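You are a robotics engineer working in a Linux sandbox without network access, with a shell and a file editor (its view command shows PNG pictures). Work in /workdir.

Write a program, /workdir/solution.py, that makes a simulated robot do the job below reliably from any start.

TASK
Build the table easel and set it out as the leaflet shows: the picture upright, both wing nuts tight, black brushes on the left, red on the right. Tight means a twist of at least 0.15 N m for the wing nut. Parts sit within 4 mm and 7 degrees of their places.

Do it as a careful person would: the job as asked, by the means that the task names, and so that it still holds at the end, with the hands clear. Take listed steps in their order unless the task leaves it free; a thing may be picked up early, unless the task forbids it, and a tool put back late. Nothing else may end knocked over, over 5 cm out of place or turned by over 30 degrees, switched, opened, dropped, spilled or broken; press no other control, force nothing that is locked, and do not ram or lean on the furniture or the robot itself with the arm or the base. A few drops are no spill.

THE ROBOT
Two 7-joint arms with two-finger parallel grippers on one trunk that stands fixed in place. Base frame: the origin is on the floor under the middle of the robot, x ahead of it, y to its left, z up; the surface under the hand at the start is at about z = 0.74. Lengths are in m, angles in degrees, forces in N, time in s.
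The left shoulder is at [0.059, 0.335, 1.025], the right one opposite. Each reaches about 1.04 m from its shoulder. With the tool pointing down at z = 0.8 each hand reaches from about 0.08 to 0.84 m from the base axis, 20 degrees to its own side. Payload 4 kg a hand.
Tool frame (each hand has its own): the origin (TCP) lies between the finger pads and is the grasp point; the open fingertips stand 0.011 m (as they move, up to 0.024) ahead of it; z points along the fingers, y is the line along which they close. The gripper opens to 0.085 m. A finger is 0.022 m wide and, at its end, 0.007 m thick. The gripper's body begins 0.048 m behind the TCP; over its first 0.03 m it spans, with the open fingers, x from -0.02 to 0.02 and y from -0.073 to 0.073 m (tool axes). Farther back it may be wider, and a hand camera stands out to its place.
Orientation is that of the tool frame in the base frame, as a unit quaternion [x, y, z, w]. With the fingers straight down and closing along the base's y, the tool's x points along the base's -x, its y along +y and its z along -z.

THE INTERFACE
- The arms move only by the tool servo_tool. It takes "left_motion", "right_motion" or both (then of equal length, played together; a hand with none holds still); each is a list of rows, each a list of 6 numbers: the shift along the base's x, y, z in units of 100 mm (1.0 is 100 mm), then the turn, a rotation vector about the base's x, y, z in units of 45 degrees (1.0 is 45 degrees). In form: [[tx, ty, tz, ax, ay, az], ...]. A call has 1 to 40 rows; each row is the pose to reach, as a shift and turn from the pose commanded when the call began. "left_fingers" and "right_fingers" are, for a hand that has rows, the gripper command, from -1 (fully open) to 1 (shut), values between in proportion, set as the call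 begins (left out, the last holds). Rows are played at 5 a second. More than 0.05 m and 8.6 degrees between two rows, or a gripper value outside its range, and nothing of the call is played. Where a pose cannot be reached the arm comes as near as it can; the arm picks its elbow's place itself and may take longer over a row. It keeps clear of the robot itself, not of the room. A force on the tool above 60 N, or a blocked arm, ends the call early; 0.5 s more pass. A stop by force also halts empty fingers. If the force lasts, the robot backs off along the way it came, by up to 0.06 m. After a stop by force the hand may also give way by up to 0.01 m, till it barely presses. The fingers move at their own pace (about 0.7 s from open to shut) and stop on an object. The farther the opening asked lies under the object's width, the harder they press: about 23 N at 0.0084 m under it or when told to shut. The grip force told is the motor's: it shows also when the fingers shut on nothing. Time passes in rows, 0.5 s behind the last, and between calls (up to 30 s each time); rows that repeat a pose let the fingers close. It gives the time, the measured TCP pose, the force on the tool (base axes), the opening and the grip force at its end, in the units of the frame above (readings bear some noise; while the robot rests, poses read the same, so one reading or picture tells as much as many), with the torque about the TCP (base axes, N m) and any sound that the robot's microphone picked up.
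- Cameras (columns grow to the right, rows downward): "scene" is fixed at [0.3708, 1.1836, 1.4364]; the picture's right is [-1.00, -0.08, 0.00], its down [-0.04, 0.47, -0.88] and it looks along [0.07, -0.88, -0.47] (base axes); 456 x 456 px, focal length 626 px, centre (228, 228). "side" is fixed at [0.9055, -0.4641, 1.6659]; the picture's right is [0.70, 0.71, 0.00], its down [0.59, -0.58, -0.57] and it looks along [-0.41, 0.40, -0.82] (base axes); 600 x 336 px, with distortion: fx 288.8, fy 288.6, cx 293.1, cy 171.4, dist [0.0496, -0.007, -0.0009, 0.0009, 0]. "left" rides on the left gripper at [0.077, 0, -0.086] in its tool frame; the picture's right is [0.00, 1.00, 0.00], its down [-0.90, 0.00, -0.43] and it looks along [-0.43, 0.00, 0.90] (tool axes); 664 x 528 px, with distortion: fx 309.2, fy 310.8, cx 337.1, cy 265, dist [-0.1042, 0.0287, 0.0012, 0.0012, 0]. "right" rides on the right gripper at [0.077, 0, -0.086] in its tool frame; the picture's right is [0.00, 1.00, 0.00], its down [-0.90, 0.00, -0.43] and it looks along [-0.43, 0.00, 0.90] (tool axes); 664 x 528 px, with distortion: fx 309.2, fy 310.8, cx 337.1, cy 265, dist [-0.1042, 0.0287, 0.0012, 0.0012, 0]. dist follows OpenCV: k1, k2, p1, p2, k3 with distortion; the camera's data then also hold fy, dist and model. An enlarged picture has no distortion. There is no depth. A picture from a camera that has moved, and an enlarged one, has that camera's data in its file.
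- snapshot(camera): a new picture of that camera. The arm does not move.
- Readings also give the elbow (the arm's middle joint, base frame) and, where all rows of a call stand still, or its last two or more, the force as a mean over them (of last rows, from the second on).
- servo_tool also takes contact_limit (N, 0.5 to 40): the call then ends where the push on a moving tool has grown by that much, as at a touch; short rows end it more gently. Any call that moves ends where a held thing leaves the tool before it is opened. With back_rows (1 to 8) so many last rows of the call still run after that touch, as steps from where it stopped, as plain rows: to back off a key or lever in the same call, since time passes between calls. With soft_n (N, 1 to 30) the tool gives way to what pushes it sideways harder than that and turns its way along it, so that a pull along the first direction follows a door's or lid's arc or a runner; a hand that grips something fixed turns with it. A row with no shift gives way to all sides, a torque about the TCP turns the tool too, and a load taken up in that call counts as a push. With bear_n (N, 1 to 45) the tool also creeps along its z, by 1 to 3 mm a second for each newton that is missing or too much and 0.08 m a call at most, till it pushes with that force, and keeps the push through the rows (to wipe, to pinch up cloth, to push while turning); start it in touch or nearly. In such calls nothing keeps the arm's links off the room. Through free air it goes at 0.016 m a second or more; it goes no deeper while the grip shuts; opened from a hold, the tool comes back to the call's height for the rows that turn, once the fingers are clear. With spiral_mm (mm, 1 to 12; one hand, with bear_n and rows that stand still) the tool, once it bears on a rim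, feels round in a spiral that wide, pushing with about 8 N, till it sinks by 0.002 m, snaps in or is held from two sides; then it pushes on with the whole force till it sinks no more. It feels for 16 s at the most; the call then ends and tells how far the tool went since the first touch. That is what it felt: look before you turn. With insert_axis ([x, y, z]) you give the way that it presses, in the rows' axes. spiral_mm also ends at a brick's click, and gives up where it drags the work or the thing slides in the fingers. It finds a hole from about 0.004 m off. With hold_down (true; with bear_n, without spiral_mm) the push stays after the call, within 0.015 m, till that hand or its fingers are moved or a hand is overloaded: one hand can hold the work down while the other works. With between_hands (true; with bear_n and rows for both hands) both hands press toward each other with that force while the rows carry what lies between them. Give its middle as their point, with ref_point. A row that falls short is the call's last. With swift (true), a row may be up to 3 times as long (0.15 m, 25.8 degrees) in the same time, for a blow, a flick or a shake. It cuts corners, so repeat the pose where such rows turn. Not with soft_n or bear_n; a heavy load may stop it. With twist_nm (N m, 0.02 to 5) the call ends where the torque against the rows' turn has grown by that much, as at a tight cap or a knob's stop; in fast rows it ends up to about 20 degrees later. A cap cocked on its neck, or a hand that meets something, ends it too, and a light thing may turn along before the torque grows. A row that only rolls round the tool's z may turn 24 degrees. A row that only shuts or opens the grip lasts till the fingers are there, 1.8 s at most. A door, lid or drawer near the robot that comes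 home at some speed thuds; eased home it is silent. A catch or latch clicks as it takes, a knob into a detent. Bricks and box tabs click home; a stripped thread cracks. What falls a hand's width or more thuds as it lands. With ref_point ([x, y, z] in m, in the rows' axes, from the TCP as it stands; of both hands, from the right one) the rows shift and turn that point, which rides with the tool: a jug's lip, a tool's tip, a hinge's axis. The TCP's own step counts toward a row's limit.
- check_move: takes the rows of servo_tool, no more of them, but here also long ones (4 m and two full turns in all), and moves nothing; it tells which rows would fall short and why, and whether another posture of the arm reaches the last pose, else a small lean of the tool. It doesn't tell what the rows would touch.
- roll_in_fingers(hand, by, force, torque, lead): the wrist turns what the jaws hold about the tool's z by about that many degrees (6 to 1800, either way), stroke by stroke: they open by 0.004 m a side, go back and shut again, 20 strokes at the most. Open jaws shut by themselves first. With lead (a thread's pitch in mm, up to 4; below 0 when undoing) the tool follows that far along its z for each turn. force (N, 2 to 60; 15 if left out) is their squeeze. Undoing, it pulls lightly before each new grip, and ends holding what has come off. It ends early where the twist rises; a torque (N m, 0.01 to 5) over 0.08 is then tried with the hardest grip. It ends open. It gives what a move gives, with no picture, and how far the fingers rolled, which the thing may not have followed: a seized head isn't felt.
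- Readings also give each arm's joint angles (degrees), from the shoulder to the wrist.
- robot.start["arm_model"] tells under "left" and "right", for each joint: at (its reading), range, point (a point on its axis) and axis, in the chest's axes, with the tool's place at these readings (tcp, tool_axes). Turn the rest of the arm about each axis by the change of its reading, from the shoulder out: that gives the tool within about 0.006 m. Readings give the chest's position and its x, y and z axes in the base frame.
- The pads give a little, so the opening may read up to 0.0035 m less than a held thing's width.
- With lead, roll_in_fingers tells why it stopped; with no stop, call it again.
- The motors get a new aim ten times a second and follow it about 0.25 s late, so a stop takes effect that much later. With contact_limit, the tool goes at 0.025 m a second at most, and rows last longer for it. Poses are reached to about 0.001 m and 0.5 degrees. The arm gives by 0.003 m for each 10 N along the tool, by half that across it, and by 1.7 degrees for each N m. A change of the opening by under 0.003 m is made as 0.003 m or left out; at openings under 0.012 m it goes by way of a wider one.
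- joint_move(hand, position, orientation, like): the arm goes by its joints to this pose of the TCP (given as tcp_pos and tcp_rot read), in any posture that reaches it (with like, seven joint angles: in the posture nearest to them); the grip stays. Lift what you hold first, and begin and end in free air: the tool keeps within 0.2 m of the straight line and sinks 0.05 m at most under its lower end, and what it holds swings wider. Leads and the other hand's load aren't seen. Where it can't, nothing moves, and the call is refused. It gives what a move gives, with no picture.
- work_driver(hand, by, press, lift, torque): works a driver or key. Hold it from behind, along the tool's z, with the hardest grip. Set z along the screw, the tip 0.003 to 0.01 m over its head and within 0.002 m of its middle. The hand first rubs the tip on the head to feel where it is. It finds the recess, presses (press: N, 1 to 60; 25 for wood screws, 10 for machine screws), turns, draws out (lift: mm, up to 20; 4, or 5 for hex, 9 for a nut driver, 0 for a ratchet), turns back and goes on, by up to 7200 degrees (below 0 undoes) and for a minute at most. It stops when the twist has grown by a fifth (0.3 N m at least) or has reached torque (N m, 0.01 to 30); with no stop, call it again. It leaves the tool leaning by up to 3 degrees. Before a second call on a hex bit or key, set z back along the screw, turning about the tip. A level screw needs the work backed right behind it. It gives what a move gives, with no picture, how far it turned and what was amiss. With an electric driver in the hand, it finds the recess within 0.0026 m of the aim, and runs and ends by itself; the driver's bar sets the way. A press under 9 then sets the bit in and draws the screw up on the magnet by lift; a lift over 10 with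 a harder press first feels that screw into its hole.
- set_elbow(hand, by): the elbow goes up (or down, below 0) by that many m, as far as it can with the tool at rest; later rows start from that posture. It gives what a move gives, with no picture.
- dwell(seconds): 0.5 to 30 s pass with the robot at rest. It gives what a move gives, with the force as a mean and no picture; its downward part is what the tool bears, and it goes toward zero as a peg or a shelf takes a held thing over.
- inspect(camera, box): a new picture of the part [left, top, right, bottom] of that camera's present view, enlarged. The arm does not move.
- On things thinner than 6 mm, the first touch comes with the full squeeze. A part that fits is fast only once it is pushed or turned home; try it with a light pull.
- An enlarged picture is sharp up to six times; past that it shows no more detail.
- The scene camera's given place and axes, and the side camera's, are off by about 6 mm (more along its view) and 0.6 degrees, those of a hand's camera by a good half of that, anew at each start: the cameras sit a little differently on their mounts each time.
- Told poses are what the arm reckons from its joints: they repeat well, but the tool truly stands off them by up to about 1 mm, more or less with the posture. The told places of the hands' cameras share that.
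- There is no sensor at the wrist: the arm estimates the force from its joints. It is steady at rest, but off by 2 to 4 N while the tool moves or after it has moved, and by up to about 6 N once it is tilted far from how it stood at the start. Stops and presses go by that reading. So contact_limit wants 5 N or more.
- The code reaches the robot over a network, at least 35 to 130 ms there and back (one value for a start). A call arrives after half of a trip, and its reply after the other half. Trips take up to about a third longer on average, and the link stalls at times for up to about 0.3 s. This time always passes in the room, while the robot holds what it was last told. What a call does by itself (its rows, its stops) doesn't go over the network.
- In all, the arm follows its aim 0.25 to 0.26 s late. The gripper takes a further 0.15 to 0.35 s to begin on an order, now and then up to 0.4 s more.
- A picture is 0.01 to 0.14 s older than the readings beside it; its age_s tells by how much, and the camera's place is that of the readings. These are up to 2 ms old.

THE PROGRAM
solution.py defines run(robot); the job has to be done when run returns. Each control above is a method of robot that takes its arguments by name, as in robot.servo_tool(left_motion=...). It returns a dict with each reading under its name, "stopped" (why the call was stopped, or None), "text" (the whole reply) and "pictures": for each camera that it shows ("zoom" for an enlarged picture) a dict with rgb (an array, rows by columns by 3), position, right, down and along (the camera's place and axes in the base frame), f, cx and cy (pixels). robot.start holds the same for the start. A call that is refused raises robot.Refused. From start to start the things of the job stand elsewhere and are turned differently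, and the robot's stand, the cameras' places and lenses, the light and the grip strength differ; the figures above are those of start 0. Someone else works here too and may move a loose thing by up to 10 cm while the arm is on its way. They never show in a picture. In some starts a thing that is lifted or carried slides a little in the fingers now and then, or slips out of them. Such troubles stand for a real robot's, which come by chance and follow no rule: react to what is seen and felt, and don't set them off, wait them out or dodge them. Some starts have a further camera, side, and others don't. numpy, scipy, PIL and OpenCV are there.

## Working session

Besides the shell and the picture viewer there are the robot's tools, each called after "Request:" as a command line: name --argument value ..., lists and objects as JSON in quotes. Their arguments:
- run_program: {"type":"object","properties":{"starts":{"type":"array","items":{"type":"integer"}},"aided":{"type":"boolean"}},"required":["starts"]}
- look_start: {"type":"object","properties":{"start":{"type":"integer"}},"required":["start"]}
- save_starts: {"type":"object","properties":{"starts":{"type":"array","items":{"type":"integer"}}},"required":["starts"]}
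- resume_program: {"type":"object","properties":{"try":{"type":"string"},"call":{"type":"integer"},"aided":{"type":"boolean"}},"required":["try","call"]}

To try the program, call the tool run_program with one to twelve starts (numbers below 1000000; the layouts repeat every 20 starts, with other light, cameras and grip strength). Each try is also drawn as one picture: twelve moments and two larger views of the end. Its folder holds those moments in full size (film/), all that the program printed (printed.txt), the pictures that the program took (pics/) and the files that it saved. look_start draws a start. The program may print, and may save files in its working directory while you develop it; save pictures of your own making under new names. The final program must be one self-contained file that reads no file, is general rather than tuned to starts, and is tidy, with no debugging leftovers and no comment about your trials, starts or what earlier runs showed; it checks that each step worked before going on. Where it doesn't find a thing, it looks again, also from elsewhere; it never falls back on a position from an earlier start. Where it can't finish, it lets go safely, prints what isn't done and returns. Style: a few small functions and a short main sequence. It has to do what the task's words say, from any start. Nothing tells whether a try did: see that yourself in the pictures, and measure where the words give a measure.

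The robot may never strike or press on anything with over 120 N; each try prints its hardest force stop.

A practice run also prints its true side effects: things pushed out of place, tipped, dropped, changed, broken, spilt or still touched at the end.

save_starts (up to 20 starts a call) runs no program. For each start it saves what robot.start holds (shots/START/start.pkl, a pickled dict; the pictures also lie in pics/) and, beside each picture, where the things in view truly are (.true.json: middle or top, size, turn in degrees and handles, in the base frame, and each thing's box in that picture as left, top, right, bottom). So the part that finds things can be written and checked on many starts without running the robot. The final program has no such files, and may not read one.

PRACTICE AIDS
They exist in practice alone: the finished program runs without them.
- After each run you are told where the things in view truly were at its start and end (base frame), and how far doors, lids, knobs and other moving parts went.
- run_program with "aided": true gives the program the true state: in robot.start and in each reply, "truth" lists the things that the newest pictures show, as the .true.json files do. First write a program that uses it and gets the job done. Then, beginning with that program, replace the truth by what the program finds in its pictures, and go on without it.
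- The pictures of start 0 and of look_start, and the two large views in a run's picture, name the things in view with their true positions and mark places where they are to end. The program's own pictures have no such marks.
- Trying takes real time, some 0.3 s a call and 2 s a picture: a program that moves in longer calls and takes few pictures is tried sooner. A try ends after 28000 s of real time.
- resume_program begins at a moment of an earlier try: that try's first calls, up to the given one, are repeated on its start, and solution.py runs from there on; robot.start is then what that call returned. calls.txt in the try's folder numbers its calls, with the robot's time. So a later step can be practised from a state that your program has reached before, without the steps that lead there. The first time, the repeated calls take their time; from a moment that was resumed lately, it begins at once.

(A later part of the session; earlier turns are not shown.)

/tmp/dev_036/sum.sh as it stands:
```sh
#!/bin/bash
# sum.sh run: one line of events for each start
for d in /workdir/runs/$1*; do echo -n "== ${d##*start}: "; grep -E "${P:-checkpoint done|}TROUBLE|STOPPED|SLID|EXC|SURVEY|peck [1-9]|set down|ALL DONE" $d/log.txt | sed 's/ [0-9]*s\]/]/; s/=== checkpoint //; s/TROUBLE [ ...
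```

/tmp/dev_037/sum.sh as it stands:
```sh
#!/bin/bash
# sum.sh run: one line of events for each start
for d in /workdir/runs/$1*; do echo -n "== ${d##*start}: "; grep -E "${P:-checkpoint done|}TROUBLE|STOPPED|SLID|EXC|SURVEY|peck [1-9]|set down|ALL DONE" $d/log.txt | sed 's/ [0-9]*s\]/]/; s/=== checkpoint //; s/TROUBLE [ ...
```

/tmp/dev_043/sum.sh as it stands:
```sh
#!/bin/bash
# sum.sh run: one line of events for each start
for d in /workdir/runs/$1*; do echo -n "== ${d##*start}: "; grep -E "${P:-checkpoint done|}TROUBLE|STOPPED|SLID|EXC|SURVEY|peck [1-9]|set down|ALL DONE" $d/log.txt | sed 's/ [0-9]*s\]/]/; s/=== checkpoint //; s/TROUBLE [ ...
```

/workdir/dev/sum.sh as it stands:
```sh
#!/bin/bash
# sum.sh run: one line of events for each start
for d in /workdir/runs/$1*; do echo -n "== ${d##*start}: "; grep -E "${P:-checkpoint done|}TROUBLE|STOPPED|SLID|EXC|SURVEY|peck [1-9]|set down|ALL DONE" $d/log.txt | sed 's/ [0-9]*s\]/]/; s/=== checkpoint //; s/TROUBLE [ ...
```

Request:
run_program --starts '[140,141,142,143,144,145,146,147,148,149,150,151]'

```text
start 140: the program ran to its end; ended at 2684 s after 1718 calls; force stops 0; side effects: none; picture: runs/043_start140/film.png
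truly, at the start (base frame, m): easel base middle [0.531, 0.049, 0.77], turned -86.0 degrees; easel upright middle [0.656, 0.425, 0.859], turned -89.0 degrees; ledge peg middle [0.484, -0.165, 0.761], turned -90.0 degrees; steel washer middle [0.48, -0.265, 0.756], turned -90.0 degrees; blue water pot middle [0.358, -0.309, 0.761], turned 43.0 degrees; easel upright middle [0.657, 0.305, 0.859], turned -89.0 degrees; ledge peg middle [0.484, -0.215, 0.761], turned -90.0 degrees; steel washer middle [0.48, -0.315, 0.756], turned -90.0 degrees; blue water pot middle [0.731, -0.359, 0.761], turned 106.0 degrees; easel ledge middle [0.549, 0.364, 0.757], turned -89.0 degrees; painted landscape block middle [0.604, 0.364, 0.798], turned -89.0 degrees; easel clamp bar middle [0.484, 0.363, 0.758], turned -89.0 degrees; easel head rail middle [0.421, 0.362, 0.758], turned -89.0 degrees; four well china palette middle [0.541, -0.24, 0.754], turned -90.0 degrees; black mop paintbrush middle [0.658, -0.165, 0.83], turned -90.0 degrees; black mop paintbrush middle [0.658, -0.265, 0.83], turned -90.0 degrees
truly, at the end (base frame, m): easel base middle [0.534, 0.047, 0.77], turned -85.0 degrees; easel upright middle [0.614, -0.005, 0.875], turned -85.0 degrees; ledge peg middle [0.586, 0.112, 0.815], turned -94.0 degrees; blue water pot middle [0.483, -0.07, 0.781], turned 33.0 degrees; easel upright middle [0.603, 0.113, 0.875], turned -85.0 degrees; ledge peg middle [0.596, -0.007, 0.815], turned -87.0 degrees; steel washer middle [0.625, 0.115, 0.976], turned -114.0 degrees; blue water pot middle [0.462, 0.153, 0.781], turned 141.0 degrees; easel ledge middle [0.593, 0.052, 0.833], turned -85.0 degrees; painted landscape block middle [0.596, 0.052, 0.891], turned -85.0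 degrees; easel clamp bar middle [0.616, 0.055, 0.944], turned -85.0 degrees; easel head rail middle [0.629, 0.056, 0.97], turned -85.0 degrees; four well china palette middle [0.47, 0.042, 0.768], turned -85.0 degrees; black mop paintbrush middle [0.594, 0.181, 0.844], turned -85.0 degrees; black mop paintbrush middle [0.54, 0.176, 0.844], turned -56.0 degrees; red sable paintbrush middle [0.617, -0.074, 0.84], turned -25.0 degrees
all done
[1718 2684s] real 4.04e+03 cpu 384

start 141: the program ran to its end; ended at 2039 s after 1286 calls; force stops 0; side effects: none; picture: runs/043_start141/film.png
truly, at the start (base frame, m): easel base middle [0.499, 0.053, 0.77], turned -84.0 degrees; easel upright middle [0.585, 0.43, 0.859], turned -86.0 degrees; ledge peg middle [0.438, -0.167, 0.761], turned -91.0 degrees; steel washer middle [0.433, -0.267, 0.756], turned -91.0 degrees; blue water pot middle [0.492, -0.469, 0.761], turned 73.0 degrees; easel upright middle [0.593, 0.31, 0.859], turned -86.0 degrees; ledge peg middle [0.438, -0.217, 0.761], turned -91.0 degrees; steel washer middle [0.433, -0.317, 0.756], turned -91.0 degrees; blue water pot middle [0.687, -0.401, 0.761], turned -116.0 degrees; easel ledge middle [0.481, 0.362, 0.757], turned -86.0 degrees; painted landscape block middle [0.536, 0.366, 0.798], turned -86.0 degrees; easel clamp bar middle [0.771, 0.381, 0.747], turned 99.0 degrees; easel head rail middle [0.354, 0.353, 0.758], turned -86.0 degrees; four well china palette middle [0.494, -0.242, 0.754], turned -91.0 degrees; black mop paintbrush middle [0.612, -0.169, 0.83], turned -91.0 degrees; black mop paintbrush middle [0.611, -0.269, 0.83], turned -91.0 degrees
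truly, at the end (base frame, m): easel base middle [0.5, 0.052, 0.77], turned -84.0 degrees; easel upright middle [0.581, 0.001, 0.875], turned -84.0 degrees; ledge peg middle [0.551, 0.118, 0.815], turned -104.0 degrees; steel washer middle [0.603, 0.004, 0.976], turned -115.0 degrees; blue water pot middle [0.452, -0.065, 0.781], turned 64.0 degrees; easel upright middle [0.568, 0.12, 0.875], turned -84.0 degrees; ledge peg middle [0.564, -0.001, 0.815], turned -90.0 degrees; steel washer middle [0.59, 0.122, 0.976], turned -113.0 degrees; blue water pot middle [0.427, 0.157, 0.781], turned -125.0 degrees; easel ledge middle [0.559, 0.059, 0.833], turned -84.0 degrees; painted landscape block middle [0.563, 0.059, 0.891], turned -84.0 degrees; easel clamp bar middle [0.583, 0.062, 0.944], turned -84.0 degrees; easel head rail middle [0.596, 0.063, 0.97], turned -84.0 degrees; four well china palette middle [0.436, 0.046, 0.768], turned -84.0 degrees; black mop paintbrush middle [0.56, 0.187, 0.844], turned -54.0 degrees; black mop paintbrush middle [0.504, 0.181, 0.844], turned -54.0 degrees
all done
[1286 2039s] real 2.83e+03 cpu 227

start 142: the program ran to its end; ended at 2127 s after 1375 calls; force stops 0; side effects: none; picture: runs/043_start142/film.png
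truly, at the start (base frame, m): easel base middle [0.61, -0.091, 0.77], turned -89.0 degrees; easel upright middle [0.695, 0.259, 0.859], turned -91.0 degrees; ledge peg middle [0.534, -0.315, 0.761], turned -90.0 degrees; steel washer middle [0.53, -0.415, 0.756], turned -90.0 degrees; blue water pot middle [0.794, -0.44, 0.761], turned 78.0 degrees; easel upright middle [0.693, 0.139, 0.859], turned -91.0 degrees; ledge peg middle [0.534, -0.365, 0.761], turned -90.0 degrees; steel washer middle [0.53, -0.465, 0.756], turned -90.0 degrees; blue water pot middle [0.412, -0.382, 0.761], turned -49.0 degrees; easel ledge middle [0.586, 0.2, 0.757], turned -91.0 degrees; painted landscape block middle [0.641, 0.2, 0.798], turned -91.0 degrees; easel clamp bar middle [0.521, 0.201, 0.758], turned -91.0 degrees; easel head rail middle [0.458, 0.202, 0.758], turned -91.0 degrees; four well china palette middle [0.591, -0.39, 0.754], turned -90.0 degrees; black mop paintbrush middle [0.708, -0.315, 0.83], turned -90.0 degrees; black mop paintbrush middle [0.708, -0.415, 0.83], turned -90.0 degrees
truly, at the end (base frame, m): easel base middle [0.578, -0.091, 0.77], turned -90.0 degrees; easel upright middle [0.653, -0.151, 0.875], turned -90.0 degrees; ledge peg middle [0.635, -0.151, 0.815], turned -96.0 degrees; steel washer middle [0.676, -0.031, 0.976], turned -7.0 degrees; blue water pot middle [0.516, -0.202, 0.781], turned 77.0 degrees; easel upright middle [0.653, -0.031, 0.875], turned -90.0 degrees; ledge peg middle [0.636, -0.031, 0.815], turned -99.0 degrees; steel washer middle [0.674, -0.151, 0.976], turned -31.0 degrees; blue water pot middle [0.517, 0.021, 0.781], turned -48.0 degrees; easel ledge middle [0.637, -0.091, 0.833], turned -90.0 degrees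; painted landscape block middle [0.641, -0.092, 0.891], turned -90.0 degrees; easel clamp bar middle [0.661, -0.091, 0.944], turned -90.0 degrees; easel head rail middle [0.674, -0.091, 0.97], turned -91.0 degrees; four well china palette middle [0.515, -0.09, 0.768], turned -90.0 degrees; black mop paintbrush middle [0.65, 0.037, 0.844], turned -77.0 degrees; black mop paintbrush middle [0.597, 0.037, 0.844], turned -90.0 degrees
all done
[1375 2127s] real 2.92e+03 cpu 174

start 143: the program ran to its end; ended at 2333 s after 1370 calls; force stops 0; side effects: none; picture: runs/043_start143/film.png
truly, at the start (base frame, m): easel base middle [0.477, -0.024, 0.77], turned -89.0 degrees; easel upright middle [0.556, 0.352, 0.859], turned -88.0 degrees; ledge peg middle [0.373, -0.301, 0.761], turned -85.0 degrees; steel washer middle [0.378, -0.401, 0.756], turned -85.0 degrees; blue water pot middle [0.646, -0.299, 0.761], turned 161.0 degrees; easel upright middle [0.56, 0.232, 0.859], turned -88.0 degrees; ledge peg middle [0.378, -0.351, 0.761], turned -85.0 degrees; steel washer middle [0.383, -0.451, 0.756], turned -85.0 degrees; blue water pot middle [0.279, -0.163, 0.761], turned -103.0 degrees; easel ledge middle [0.45, 0.289, 0.757], turned -88.0 degrees; painted landscape block middle [0.505, 0.291, 0.798], turned -88.0 degrees; easel clamp bar middle [0.385, 0.287, 0.758], turned -88.0 degrees; easel head rail middle [0.322, 0.285, 0.758], turned -88.0 degrees; four well china palette middle [0.437, -0.371, 0.754], turned -85.0 degrees; black mop paintbrush middle [0.547, -0.286, 0.83], turned -85.0 degrees; black mop paintbrush middle [0.556, -0.385, 0.83], turned -85.0 degrees
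truly, at the end (base frame, m): easel base middle [0.479, -0.022, 0.77], turned -90.0 degrees; easel upright middle [0.554, 0.038, 0.875], turned -90.0 degrees; ledge peg middle [0.537, -0.082, 0.815], turned -88.0 degrees; steel washer middle [0.576, 0.038, 0.976], turned -124.0 degrees; blue water pot middle [0.417, -0.134, 0.781], turned 146.0 degrees; easel upright middle [0.554, -0.082, 0.875], turned -91.0 degrees; ledge peg middle [0.537, 0.038, 0.815], turned -80.0 degrees; steel washer middle [0.574, -0.082, 0.976], turned -97.0 degrees; blue water pot middle [0.418, 0.09, 0.781], turned -133.0 degrees; easel ledge middle [0.538, -0.023, 0.833], turned -90.0 degrees; painted landscape block middle [0.542, -0.023, 0.891], turned -90.0 degrees; easel clamp bar middle [0.561, -0.022, 0.944], turned -90.0 degrees; easel head rail middle [0.574, -0.023, 0.97], turned -91.0 degrees; four well china palette middle [0.415, -0.022, 0.768], turned -90.0 degrees; black mop paintbrush middle [0.551, 0.106, 0.844], turned -91.0 degrees; black mop paintbrush middle [0.497, 0.106, 0.844], turned 0.0 degrees
all done
[1369 2333s] real 3.39e+03 cpu 348

start 144: the program ran to its end; ended at 2945 s after 1639 calls; force stops 0; side effects: none; picture: runs/043_start144/film.png
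truly, at the start (base frame, m): easel base middle [0.505, -0.09, 0.77], turned -90.0 degrees; easel upright middle [0.601, 0.254, 0.859], turned -92.0 degrees; ledge peg middle [0.43, -0.335, 0.761], turned -89.0 degrees; steel washer middle [0.428, -0.435, 0.756], turned -89.0 degrees; blue water pot middle [0.676, -0.208, 0.761], turned -85.0 degrees; easel upright middle [0.597, 0.134, 0.859], turned -92.0 degrees; ledge peg middle [0.431, -0.385, 0.761], turned -89.0 degrees; steel washer middle [0.429, -0.485, 0.756], turned -89.0 degrees; blue water pot middle [0.352, -0.19, 0.761], turned -117.0 degrees; easel ledge middle [0.491, 0.197, 0.757], turned -92.0 degrees; painted landscape block middle [0.546, 0.195, 0.798], turned -92.0 degrees; easel clamp bar middle [0.426, 0.199, 0.758], turned -92.0 degrees; easel head rail middle [0.363, 0.2, 0.758], turned -92.0 degrees; four well china palette middle [0.489, -0.409, 0.754], turned -89.0 degrees; black mop paintbrush middle [0.604, -0.332, 0.83], turned -89.0 degrees; black mop paintbrush middle [0.606, -0.432, 0.83], turned -89.0 degrees
truly, at the end (base frame, m): easel base middle [0.505, -0.09, 0.77], turned -90.0 degrees; easel upright middle [0.58, -0.149, 0.875], turned -90.0 degrees; ledge peg middle [0.563, -0.15, 0.815], turned -90.0 degrees; steel washer middle [0.602, -0.03, 0.976], turned -121.0 degrees; blue water pot middle [0.444, -0.202, 0.781], turned -71.0 degrees; easel upright middle [0.58, -0.03, 0.875], turned -90.0 degrees; ledge peg middle [0.563, -0.031, 0.815], turned -93.0 degrees; blue water pot middle [0.443, 0.022, 0.781], turned -117.0 degrees; easel ledge middle [0.565, -0.09, 0.833], turned -90.0 degrees; painted landscape block middle [0.568, -0.089, 0.891], turned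 -90.0 degrees; easel clamp bar middle [0.588, -0.09, 0.944], turned -90.0 degrees; easel head rail middle [0.601, -0.09, 0.97], turned -90.0 degrees; four well china palette middle [0.441, -0.09, 0.768], turned -90.0 degrees; black mop paintbrush middle [0.577, 0.038, 0.844], turned -90.0 degrees; black mop paintbrush middle [0.523, 0.037, 0.844], turned 1.0 degrees; red sable paintbrush middle [0.523, -0.219, 0.84], turned -90.0 degrees
all done
[1639 2945s] real 4.5e+03 cpu 812

start 145: the program ran to its end; ended at 2574 s after 1447 calls; force stops 0; side effects: none; picture: runs/043_start145/film.png
truly, at the start (base frame, m): easel base middle [0.461, -0.004, 0.77], turned -91.0 degrees; easel upright middle [0.563, 0.368, 0.859], turned -87.0 degrees; ledge peg middle [0.384, -0.215, 0.761], turned -90.0 degrees; steel washer middle [0.38, -0.315, 0.756], turned -90.0 degrees; blue water pot middle [0.628, -0.307, 0.761], turned 36.0 degrees; easel upright middle [0.569, 0.248, 0.859], turned -87.0 degrees; ledge peg middle [0.384, -0.265, 0.761], turned -90.0 degrees; steel washer middle [0.38, -0.365, 0.756], turned -90.0 degrees; blue water pot middle [0.477, -0.543, 0.761], turned 23.0 degrees; easel ledge middle [0.458, 0.302, 0.757], turned -87.0 degrees; painted landscape block middle [0.513, 0.305, 0.798], turned -87.0 degrees; easel clamp bar middle [0.733, 0.119, 0.747], turned 57.0 degrees; easel head rail middle [0.33, 0.295, 0.758], turned -87.0 degrees; four well china palette middle [0.441, -0.29, 0.754], turned -90.0 degrees; black mop paintbrush middle [0.558, -0.215, 0.83], turned -90.0 degrees; black mop paintbrush middle [0.558, -0.315, 0.83], turned -90.0 degrees
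truly, at the end (base frame, m): easel base middle [0.464, -0.005, 0.77], turned -90.0 degrees; easel upright middle [0.539, 0.055, 0.875], turned -90.0 degrees; ledge peg middle [0.522, 0.054, 0.815], turned -90.0 degrees; blue water pot middle [0.402, -0.117, 0.781], turned 21.0 degrees; easel upright middle [0.538, -0.065, 0.875], turned -91.0 degrees; ledge peg middle [0.521, -0.065, 0.815], turned -100.0 degrees; steel washer middle [0.561, 0.054, 0.976], turned -90.0 degrees; blue water pot middle [0.402, 0.108, 0.781], turned 9.0 degrees; easel ledge middle [0.523, -0.005, 0.833], turned -90.0 degrees; painted landscape block middle [0.526, -0.006, 0.891], turned -90.0 degrees; easel clamp bar middle [0.546, -0.005, 0.944], turned -90.0 degrees; easel head rail middle [0.559, -0.005, 0.97], turned -91.0 degrees; four well china palette middle [0.4, -0.005, 0.768], turned -90.0 degrees; black mop paintbrush middle [0.536, 0.123, 0.844], turned -89.0 degrees; black mop paintbrush middle [0.482, 0.123, 0.844], turned 0.0 degrees; red sable paintbrush middle [0.481, -0.131, 0.84], turned -61.0 degrees
all done
[1447 2574s] real 3.93e+03 cpu 754

start 146: the program ran to its end; ended at 2182 s after 1352 calls; force stops 0; side effects: none; picture: runs/043_start146/film.png
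truly, at the start (base frame, m): easel base middle [0.515, -0.038, 0.77], turned -82.0 degrees; easel upright middle [0.595, 0.343, 0.859], turned -90.0 degrees; ledge peg middle [0.434, -0.265, 0.761], turned -90.0 degrees; steel washer middle [0.43, -0.365, 0.756], turned -90.0 degrees; blue water pot middle [0.504, -0.518, 0.761], turned 138.0 degrees; easel upright middle [0.595, 0.223, 0.859], turned -90.0 degrees; ledge peg middle [0.434, -0.315, 0.761], turned -90.0 degrees; steel washer middle [0.43, -0.415, 0.756], turned -90.0 degrees; blue water pot middle [0.692, -0.445, 0.761], turned -175.0 degrees; easel ledge middle [0.487, 0.283, 0.757], turned -90.0 degrees; painted landscape block middle [0.542, 0.283, 0.798], turned -90.0 degrees; easel clamp bar middle [0.647, 0.289, 0.752], turned -95.0 degrees; easel head rail middle [0.359, 0.284, 0.758], turned -90.0 degrees; four well china palette middle [0.491, -0.34, 0.754], turned -90.0 degrees; black mop paintbrush middle [0.608, -0.265, 0.83], turned -90.0 degrees; black mop paintbrush middle [0.608, -0.365, 0.83], turned -90.0 degrees
truly, at the end (base frame, m): easel base middle [0.526, -0.04, 0.77], turned -80.0 degrees; easel upright middle [0.61, -0.086, 0.875], turned -80.0 degrees; ledge peg middle [0.572, 0.028, 0.815], turned -80.0 degrees; steel washer middle [0.632, -0.082, 0.976], turned -109.0 degrees; blue water pot middle [0.446, 0.06, 0.781], turned 146.0 degrees; easel upright middle [0.589, 0.032, 0.875], turned -80.0 degrees; ledge peg middle [0.593, -0.089, 0.815], turned -89.0 degrees; steel washer middle [0.611, 0.035, 0.976], turned -110.0 degrees; blue water pot middle [0.484, -0.161, 0.781], turned -164.0 degrees; easel ledge middle [0.584, -0.03, 0.833], turned -80.0 degrees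; painted landscape block middle [0.588, -0.03, 0.891], turned -80.0 degrees; easel clamp bar middle [0.608, -0.026, 0.944], turned -80.0 degrees; easel head rail middle [0.621, -0.024, 0.97], turned -80.0 degrees; four well china palette middle [0.463, -0.051, 0.768], turned -80.0 degrees; black mop paintbrush middle [0.574, 0.098, 0.844], turned -90.0 degrees; black mop paintbrush middle [0.522, 0.089, 0.844], turned -76.0 degrees
all done
[1352 2182s] real 3.3e+03 cpu 310

start 147: the program ran to its end; ended at 2246 s after 1397 calls; force stops 0; side effects: none; picture: runs/043_start147/film.png
truly, at the start (base frame, m): easel base middle [0.487, -0.046, 0.77], turned -87.0 degrees; easel upright middle [0.608, 0.313, 0.859], turned -88.0 degrees; ledge peg middle [0.437, -0.272, 0.761], turned -90.0 degrees; steel washer middle [0.433, -0.372, 0.756], turned -90.0 degrees; blue water pot middle [0.782, 0.01, 0.761], turned 91.0 degrees; easel upright middle [0.613, 0.193, 0.859], turned -88.0 degrees; ledge peg middle [0.437, -0.322, 0.761], turned -90.0 degrees; steel washer middle [0.432, -0.422, 0.756], turned -90.0 degrees; blue water pot middle [0.659, -0.116, 0.761], turned 170.0 degrees; easel ledge middle [0.503, 0.249, 0.757], turned -88.0 degrees; painted landscape block middle [0.558, 0.251, 0.798], turned -88.0 degrees; easel clamp bar middle [0.438, 0.246, 0.758], turned -88.0 degrees; easel head rail middle [0.375, 0.243, 0.758], turned -88.0 degrees; four well china palette middle [0.494, -0.348, 0.754], turned -90.0 degrees; black mop paintbrush middle [0.611, -0.274, 0.83], turned -90.0 degrees; black mop paintbrush middle [0.611, -0.374, 0.83], turned -90.0 degrees
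truly, at the end (base frame, m): easel base middle [0.496, -0.047, 0.77], turned -86.0 degrees; easel upright middle [0.575, -0.102, 0.875], turned -86.0 degrees; ledge peg middle [0.55, 0.016, 0.815], turned -86.0 degrees; steel washer middle [0.597, -0.101, 0.976], turned -121.0 degrees; blue water pot middle [0.442, -0.163, 0.781], turned 49.0 degrees; easel upright middle [0.567, 0.017, 0.875], turned -86.0 degrees; ledge peg middle [0.557, -0.103, 0.815], turned -96.0 degrees; steel washer middle [0.589, 0.018, 0.976], turned -111.0 degrees; blue water pot middle [0.427, 0.06, 0.781], turned 158.0 degrees; easel ledge middle [0.555, -0.044, 0.833], turned -86.0 degrees; painted landscape block middle [0.559, -0.043, 0.891], turned -86.0 degrees; easel clamp bar middle [0.579, -0.042, 0.944], turned -86.0 degrees; easel head rail middle [0.592, -0.041, 0.97], turned -86.0 degrees; four well china palette middle [0.432, -0.052, 0.768], turned -86.0 degrees; black mop paintbrush middle [0.559, 0.085, 0.844], turned -86.0 degrees; black mop paintbrush middle [0.506, 0.081, 0.844], turned -86.0 degrees
all done
[1397 2246s] real 3.48e+03 cpu 334

start 148: the program ran to its end; ended at 2244 s after 1442 calls; force stops 0; side effects: none; picture: runs/043_start148/film.png
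truly, at the start (base frame, m): easel base middle [0.464, 0.117, 0.77], turned -96.0 degrees; easel upright middle [0.537, 0.486, 0.859], turned -90.0 degrees; ledge peg middle [0.384, -0.115, 0.761], turned -90.0 degrees; steel washer middle [0.38, -0.215, 0.756], turned -90.0 degrees; blue water pot middle [0.282, -0.007, 0.761], turned -87.0 degrees; easel upright middle [0.537, 0.366, 0.859], turned -90.0 degrees; ledge peg middle [0.384, -0.165, 0.761], turned -90.0 degrees; steel washer middle [0.38, -0.265, 0.756], turned -90.0 degrees; blue water pot middle [0.301, -0.386, 0.761], turned 60.0 degrees; easel ledge middle [0.429, 0.425, 0.757], turned -90.0 degrees; painted landscape block middle [0.484, 0.426, 0.798], turned -90.0 degrees; easel clamp bar middle [0.364, 0.425, 0.758], turned -90.0 degrees; easel head rail middle [0.301, 0.425, 0.758], turned -90.0 degrees; four well china palette middle [0.441, -0.19, 0.754], turned -90.0 degrees; black mop paintbrush middle [0.558, -0.115, 0.83], turned -90.0 degrees; black mop paintbrush middle [0.558, -0.215, 0.83], turned -90.0 degrees
truly, at the end (base frame, m): easel base middle [0.465, 0.116, 0.77], turned -95.0 degrees; easel upright middle [0.534, 0.05, 0.875], turned -95.0 degrees; ledge peg middle [0.528, 0.17, 0.815], turned -112.0 degrees; steel washer middle [0.556, 0.047, 0.976], turned -118.0 degrees; blue water pot middle [0.414, 0.234, 0.781], turned -78.0 degrees; easel upright middle [0.545, 0.168, 0.875], turned -95.0 degrees; ledge peg middle [0.517, 0.051, 0.815], turned -105.0 degrees; steel washer middle [0.567, 0.166, 0.976], turned -119.0 degrees; blue water pot middle [0.392, 0.011, 0.781], turned 101.0 degrees; easel ledge middle [0.524, 0.11, 0.833], turned -95.0 degrees;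 painted landscape block middle [0.528, 0.11, 0.891], turned -95.0 degrees; easel clamp bar middle [0.548, 0.108, 0.944], turned -95.0 degrees; easel head rail middle [0.561, 0.107, 0.97], turned -95.0 degrees; four well china palette middle [0.401, 0.123, 0.768], turned -96.0 degrees; black mop paintbrush middle [0.55, 0.237, 0.844], turned -96.0 degrees; black mop paintbrush middle [0.495, 0.242, 0.844], turned -66.0 degrees
all done
[1442 2244s] real 3.59e+03 cpu 389

start 149: the program ran to its end; ended at 2425 s after 1424 calls; force stops 0; side effects: none; picture: runs/043_start149/film.png
truly, at the start (base frame, m): easel base middle [0.604, 0.015, 0.77], turned -95.0 degrees; easel upright middle [0.705, 0.39, 0.859], turned -89.0 degrees; ledge peg middle [0.534, -0.215, 0.761], turned -90.0 degrees; steel washer middle [0.53, -0.315, 0.756], turned -90.0 degrees; blue water pot middle [0.438, -0.079, 0.761], turned -130.0 degrees; easel upright middle [0.706, 0.27, 0.859], turned -89.0 degrees; ledge peg middle [0.534, -0.265, 0.761], turned -90.0 degrees; steel washer middle [0.53, -0.365, 0.756], turned -90.0 degrees; blue water pot middle [0.654, -0.495, 0.761], turned -88.0 degrees; easel ledge middle [0.598, 0.329, 0.757], turned -89.0 degrees; painted landscape block middle [0.653, 0.329, 0.798], turned -89.0 degrees; easel clamp bar middle [0.533, 0.328, 0.758], turned -89.0 degrees; easel head rail middle [0.47, 0.327, 0.758], turned -89.0 degrees; four well china palette middle [0.591, -0.29, 0.754], turned -90.0 degrees; black mop paintbrush middle [0.708, -0.215, 0.83], turned -90.0 degrees; black mop paintbrush middle [0.708, -0.315, 0.83], turned -90.0 degrees
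truly, at the end (base frame, m): easel base middle [0.579, 0.012, 0.77], turned -94.0 degrees; easel upright middle [0.65, -0.053, 0.875], turned -94.0 degrees; ledge peg middle [0.64, 0.068, 0.815], turned -103.0 degrees; steel washer middle [0.671, -0.054, 0.976], turned -148.0 degrees; blue water pot middle [0.524, 0.128, 0.781], turned -119.0 degrees; easel upright middle [0.657, 0.066, 0.875], turned -94.0 degrees; ledge peg middle [0.632, -0.052, 0.815], turned -99.0 degrees; steel washer middle [0.679, 0.065, 0.976], turned -105.0 degrees; blue water pot middle [0.509, -0.096, 0.781], turned 41.0 degrees; easel ledge middle [0.638, 0.008, 0.833], turned -94.0 degrees; painted landscape block middle [0.641, 0.007, 0.891], turned -94.0 degrees; easel clamp bar middle [0.662, 0.007, 0.944], turned -94.0 degrees; easel head rail middle [0.675, 0.006, 0.97], turned -94.0 degrees; four well china palette middle [0.515, 0.016, 0.768], turned -94.0 degrees; black mop paintbrush middle [0.659, 0.135, 0.844], turned -95.0 degrees; black mop paintbrush middle [0.605, 0.138, 0.844], turned -76.0 degrees
all done
[1424 2425s] real 3.67e+03 cpu 451

start 150: the program ran to its end; ended at 2259 s after 1381 calls; force stops 0; side effects: te brush1 is still touched; picture: runs/043_start150/film.png
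truly, at the start (base frame, m): easel base middle [0.531, 0.027, 0.77], turned -89.0 degrees; easel upright middle [0.631, 0.402, 0.859], turned -85.0 degrees; ledge peg middle [0.483, -0.203, 0.761], turned -90.0 degrees; steel washer middle [0.479, -0.303, 0.756], turned -90.0 degrees; blue water pot middle [0.377, -0.097, 0.761], turned -141.0 degrees; easel upright middle [0.641, 0.282, 0.859], turned -85.0 degrees; ledge peg middle [0.483, -0.253, 0.761], turned -90.0 degrees; steel washer middle [0.479, -0.353, 0.756], turned -90.0 degrees; blue water pot middle [0.744, -0.298, 0.761], turned 77.0 degrees; easel ledge middle [0.528, 0.333, 0.757], turned -85.0 degrees; painted landscape block middle [0.583, 0.338, 0.798], turned -85.0 degrees; easel clamp bar middle [0.464, 0.328, 0.758], turned -85.0 degrees; easel head rail middle [0.401, 0.323, 0.758], turned -85.0 degrees; four well china palette middle [0.54, -0.278, 0.754], turned -90.0 degrees; black mop paintbrush middle [0.657, -0.204, 0.83], turned -90.0 degrees; black mop paintbrush middle [0.657, -0.304, 0.83], turned -90.0 degrees
truly, at the end (base frame, m): easel base middle [0.535, 0.025, 0.77], turned -88.0 degrees; easel upright middle [0.608, 0.087, 0.875], turned -88.0 degrees; ledge peg middle [0.591, 0.087, 0.815], turned -94.0 degrees; steel washer middle [0.633, -0.031, 0.976], turned -119.0 degrees; blue water pot middle [0.469, 0.135, 0.781], turned -139.0 degrees; easel upright middle [0.612, -0.032, 0.875], turned -88.0 degrees; ledge peg middle [0.595, -0.033, 0.815], turned -94.0 degrees; steel washer middle [0.63, 0.088, 0.976], turned -96.0 degrees; blue water pot middle [0.477, -0.089, 0.781], turned 68.0 degrees; easel ledge middle [0.594, 0.027, 0.833], turned -88.0 degrees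; painted landscape block middle [0.598, 0.027, 0.891], turned -88.0 degrees; easel clamp bar middle [0.618, 0.028, 0.944], turned -88.0 degrees; easel head rail middle [0.631, 0.028, 0.97], turned -88.0 degrees; four well china palette middle [0.471, 0.024, 0.768], turned -88.0 degrees; black mop paintbrush middle [0.602, 0.156, 0.844], turned -59.0 degrees; black mop paintbrush middle [0.655, -0.304, 0.936], turned -90.0 degrees
Stopped: it found no way there; nothing moved ['brush']
The right hand: it found no way there; nothing moved.
The right hand: it found no way there; nothing moved.
The right hand: it found no way there; nothing moved.
[1330 2106s] real 3.48e+03 cpu 537

start 151: the program ran to its end; ended at 2142 s after 1328 calls; force stops 0; side effects: none; picture: runs/043_start151/film.png
truly, at the start (base frame, m): easel base middle [0.489, -0.042, 0.77], turned -86.0 degrees; easel upright middle [0.597, 0.347, 0.859], turned -81.0 degrees; ledge peg middle [0.409, -0.266, 0.761], turned -90.0 degrees; steel washer middle [0.406, -0.366, 0.756], turned -90.0 degrees; blue water pot middle [0.666, -0.124, 0.761], turned -69.0 degrees; easel upright middle [0.615, 0.229, 0.859], turned -81.0 degrees; ledge peg middle [0.41, -0.316, 0.761], turned -90.0 degrees; steel washer middle [0.406, -0.416, 0.756], turned -90.0 degrees; blue water pot middle [0.723, -0.428, 0.761], turned 20.0 degrees; easel ledge middle [0.5, 0.272, 0.757], turned -81.0 degrees; painted landscape block middle [0.554, 0.28, 0.798], turned -81.0 degrees; easel clamp bar middle [0.436, 0.262, 0.758], turned -81.0 degrees; easel head rail middle [0.373, 0.252, 0.758], turned -81.0 degrees; four well china palette middle [0.467, -0.34, 0.754], turned -90.0 degrees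; black mop paintbrush middle [0.583, -0.265, 0.83], turned -90.0 degrees; black mop paintbrush middle [0.584, -0.365, 0.83], turned -90.0 degrees
truly, at the end (base frame, m): easel base middle [0.492, -0.041, 0.77], turned -87.0 degrees; easel upright middle [0.564, 0.023, 0.875], turned -87.0 degrees; ledge peg middle [0.547, 0.022, 0.815], turned -87.0 degrees; steel washer middle [0.586, 0.024, 0.976], turned -115.0 degrees; blue water pot middle [0.425, 0.068, 0.781], turned -71.0 degrees; easel upright middle [0.57, -0.096, 0.875], turned -87.0 degrees; ledge peg middle [0.553, -0.097, 0.815], turned -97.0 degrees; steel washer middle [0.592, -0.095, 0.976], turned -116.0 degrees; blue water pot middle [0.436, -0.156, 0.781], turned 83.0 degrees; easel ledge middle [0.551, -0.038, 0.833], turned -87.0 degrees; painted landscape block middle [0.555, -0.036, 0.891], turned -87.0 degrees; easel clamp bar middle [0.575, -0.036, 0.944], turned -87.0 degrees; easel head rail middle [0.588, -0.036, 0.97], turned -87.0 degrees; four well china palette middle [0.428, -0.044, 0.768], turned -87.0 degrees; black mop paintbrush middle [0.557, 0.092, 0.844], turned -87.0 degrees; black mop paintbrush middle [0.503, 0.088, 0.844], turned -87.0 degrees
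all done
[1328 2142s] real 3.38e+03 cpu 382
```

```bash
cd /workdir; W=700 bash dev/sum.sh 043 | sed 's/[0-9]* done [a-z]*\( bar\| rail\)\?\(x[0-9]\)\?; //g'; tail -40 runs/043_start150/log.txt | cut -c1-260
```

```text
== 140: 125 peck; 167 peck; 376 SLID; 395 peckx17; 551 T picture did not enter its seat; 573 peckx17; 731 T picture did not enter its seat; 746 set down picture; 756 T there is no room for the hand; 763 SLID; 923 T nut LOSTx2; 982 set down nut; 1211 set down nut; 1214 T nut LOST; 1242 T nut has turned in the fingers; 1250 set down nut; 1253 T nut LOST; 1717 ALL DONE

== 141: 157 peck; 570 set down nut; 800 set down nut; 1285 ALL DONE

== 142: 431 T picture LOST; 825 T nut is not where it should be; 875 set down nut; 1371 ALL DONE

== 143: 228 T there is no room for the hand; 558 T nut LOST; 620 set down nutx2; 856 set down nut; 859 T nut LOST; 1368 ALL DONE

== 144: 548 T nut LOSTx2; 633 set down nut; 645 T nut LOSTx2; 702 set down nut; 934 T nut LOSTx3; 1023 set down nutx2; 1061 T nut LOSTx2; 1132 set down nut; 1401 T there is no clear way for the arm; 1638 ALL DONE

== 145: 151 peckx2; 406 T clamp bar LOST; 428 set down clamp bar; 431 T clamp bar LOST; 458 SLID; 594 T nut LOST; 610 set down nutx2; 672 peckx3; 879 T nut LOSTx3; 946 set down nut; 952 T nut LOST; 978 set down nut; 1402 SLID; 1446 ALL DONE

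== 146: 154 peck; 171 SLID; 457 set down clamp bar; 611 set down nut; 835 T nut LOST; 863 set down nut; 1351 ALL DONE

== 147: 149 peck; 509 T nut LOST; 560 set down nut; 812 set down nut; 819 T nut LOST; 1393 ALL DONE

== 148: 146 peckx6; 606 set down nut; 842 set down nut; 845 T nut LOST; 876 set down nut; 1189 T pot LOST; 1253 peck; 1441 ALL DONE

== 149: 126 peck; 545 T nut LOSTx2; 798 T nut LOSTx4; 1103 SLID; 1135 T pot LOST; 1187 set down pot; 1420 ALL DONE

== 150: 134 peckx4; 169 SLID; 173 peck; 212 peck; 590 T nut LOSTx2; 661 set down nutx2; 923 T nut has turned in the fingers; 931 set down nut; 934 T nut LOST; 1286 T it found no way there; nothing movedx45; 1330 STOPPED it found no way there; nothing moved

== 151: 120 peck; 527 T nut LOSTx2; 584 set down nut; 814 set down nut; 817 T nut LOST; 843 set down nut; 1327 ALL DONE

[1328 2106s] refused it found no way there; nothing moved [ 21.2  22.9  22.6 114.1 111.1  -6.5  62.7] [17.7  38.2  -7.36 95.64 73.19 20.07 92.74]
[1328 2106s] short <715.1 -144.9 910.1|0.3 138.0 -0.2> <645.9 -304.2 959.3|0.3 138.0 -0.2> [ 21.2  22.9  22.6 114.1 111.1  -6.5  62.7] [17.7  38.2  -7.36 95.64 73.19 20.07 92.74]
[1328 2106s] TROUBLE brush it found no way there; nothing moved
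[1328 2106s] === checkpoint trouble
[1329 2106s] held brush <0.2 0.0 -0.2|-0.0 -0.4 0.0> 0.988
[1329 2106s] plan brush 0.96 3 right <-9.1 -0.0 108.1|-0.0 138.4 -0.0> <0.0 0.0 0.0|0.0 0.0 30.0>
[1329 2106s] plan brush inf 0
[1329 2106s] plan brush 0.41 21 right <-9.1 -0.0 108.1|-0.0 138.4 -0.0> None
[1329 2106s] refused it found no way there; nothing moved [ 21.2  22.9  22.6 114.1 111.1  -6.5  62.7] [17.71 38.2  -7.35 95.64 73.19 20.07 92.74]
[1329 2106s] short <715.0 -144.9 910.1|0.3 138.0 -0.2> <645.9 -304.2 959.3|0.3 138.0 -0.2> [ 21.2  22.9  22.6 114.1 111.1  -6.5  62.7] [17.71 38.2  -7.35 95.64 73.19 20.07 92.74]
[1329 2106s] TROUBLE brush it found no way there; nothing moved
[1329 2106s] === checkpoint trouble
[1330 2106s] held brush <0.2 0.0 -0.2|-0.0 -0.4 0.0> 0.988
[1330 2106s] plan brush 0.959 3 right <-9.1 -0.0 108.1|-0.0 138.4 -0.0> <0.0 0.0 0.0|0.0 0.0 30.0>
[1330 2106s] plan brush inf 0
[1330 2106s] plan brush 0.41 21 right <-9.1 -0.0 108.1|-0.0 138.4 -0.0> None
[1330 2106s] refused it found no way there; nothing moved [ 21.2  22.9  22.6 114.1 111.1  -6.5  62.7] [17.71 38.2  -7.34 95.65 73.19 20.06 92.73]
[1330 2106s] short <715.0 -144.9 910.1|0.3 138.0 -0.2> <645.9 -304.3 959.3|0.3 138.0 -0.2> [ 21.2  22.9  22.6 114.1 111.1  -6.5  62.7] [17.71 38.2  -7.34 95.65 73.19 20.06 92.73]
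[1330 2106s] TROUBLE brush it found no way there; nothing moved
[1330 2106s] === checkpoint trouble
[1330 2106s] STOPPED it found no way there; nothing moved
[1330 2106s] plan brush inf 0
[1330 2106s] plan brush 0.41 21 right <-9.1 -0.0 108.1|-0.0 138.4 -0.0> None
[1330 2106s] refused it found no way there; nothing moved [ 21.2  22.9  22.6 114.1 111.1  -6.5  62.7] [17.71 38.2  -7.34 95.65 73.19 20.06 92.73]
[1330 2106s] short <715.0 -144.9 910.1|0.3 138.0 -0.2> <645.9 -304.3 959.3|0.3 138.0 -0.2> [ 21.2  22.9  22.6 114.1 111.1  -6.5  62.7] [17.71 38.2  -7.34 95.65 73.19 20.06 92.73]
[1330 2106s] refused it found no way there; nothing moved [ 21.2  22.9  22.6 114.1 111.1  -6.5  62.7] [ 29.02  20.33  39.36 102.28  79.9   23.25  24.9 ]
[1330 2106s] short <380.0 -450.0 1100.0|-89.6 156.1 0.0> <645.9 -304.3 959.3|0.3 138.0 -0.2> [ 21.2  22.9  22.6 114.1 111.1  -6.5  62.7] [ 52.49  12.63  89.63  66.81 -13.69 112.52 -88.51]
[1330 2106s] plan brush inf 0
[1330 2106s] plan brush 0.41 21 right <-9.1 -0.0 108.1|-0.0 138.4 -0.0> None
[1330 2106s] refused it found no way there; nothing moved [ 21.2  22.9  22.6 114.1 111.1  -6.5  62.7] [17.71 38.2  -7.34 95.65 73.19 20.06 92.73]
[1330 2106s] short <715.0 -144.9 910.1|0.3 138.0 -0.2> <645.9 -304.3 959.3|0.3 138.0 -0.2> [ 21.2  22.9  22.6 114.1 111.1  -6.5  62.7] [17.71 38.2  -7.34 95.65 73.19 20.06 92.73]
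[1330 2106s] refused it found no way there; nothing moved [ 21.2  22.9  22.6 114.1 111.1  -6.5  62.7] [ 29.02  20.33  39.36 102.28  79.9   23.25  24.9 ]
[1330 2106s] short <380.0 -450.0 1100.0|-89.6 156.1 0.0> <645.9 -304.3 959.3|0.3 138.0 -0.2> [ 21.2  22.9  22.6 114.1 111.1  -6.5  62.7] [ 52.49  12.63  89.63  66.81 -13.69 112.52 -88.51]
[1330 2106s] plan brush inf 0
[1330 2106s] plan brush 0.41 21 right <-9.1 -0.0 108.1|-0.0 138.4 -0.0> None
[1330 2106s] refused it found no way there; nothing moved [ 21.2  22.9  22.6 114.1 111.1  -6.5  62.7] [17.71 38.2  -7.34 95.65 73.19 20.06 92.73]
[1330 2106s] short <715.0 -144.9 910.1|0.3 138.0 -0.2> <645.9 -304.3 959.3|0.3 138.0 -0.2> [ 21.2  22.9  22.6 114.1 111.1  -6.5  62.7] [17.71 38.2  -7.34 95.65 73.19 20.06 92.73]
[1330 2106s] refused it found no way there; nothing moved [ 21.2  22.9  22.6 114.1 111.1  -6.5  62.7] [ 29.02  20.33  39.36 102.28  79.9   23.25  24.9 ]
[1330 2106s] short <380.0 -450.0 1100.0|-89.6 156.1 0.0> <645.9 -304.3 959.3|0.3 138.0 -0.2> [ 21.2  22.9  22.6 114.1 111.1  -6.5  62.7] [ 52.49  12.63  89.63  66.81 -13.69 112.52 -88.51]
[1330 2106s] real 3.48e+03 cpu 537
```

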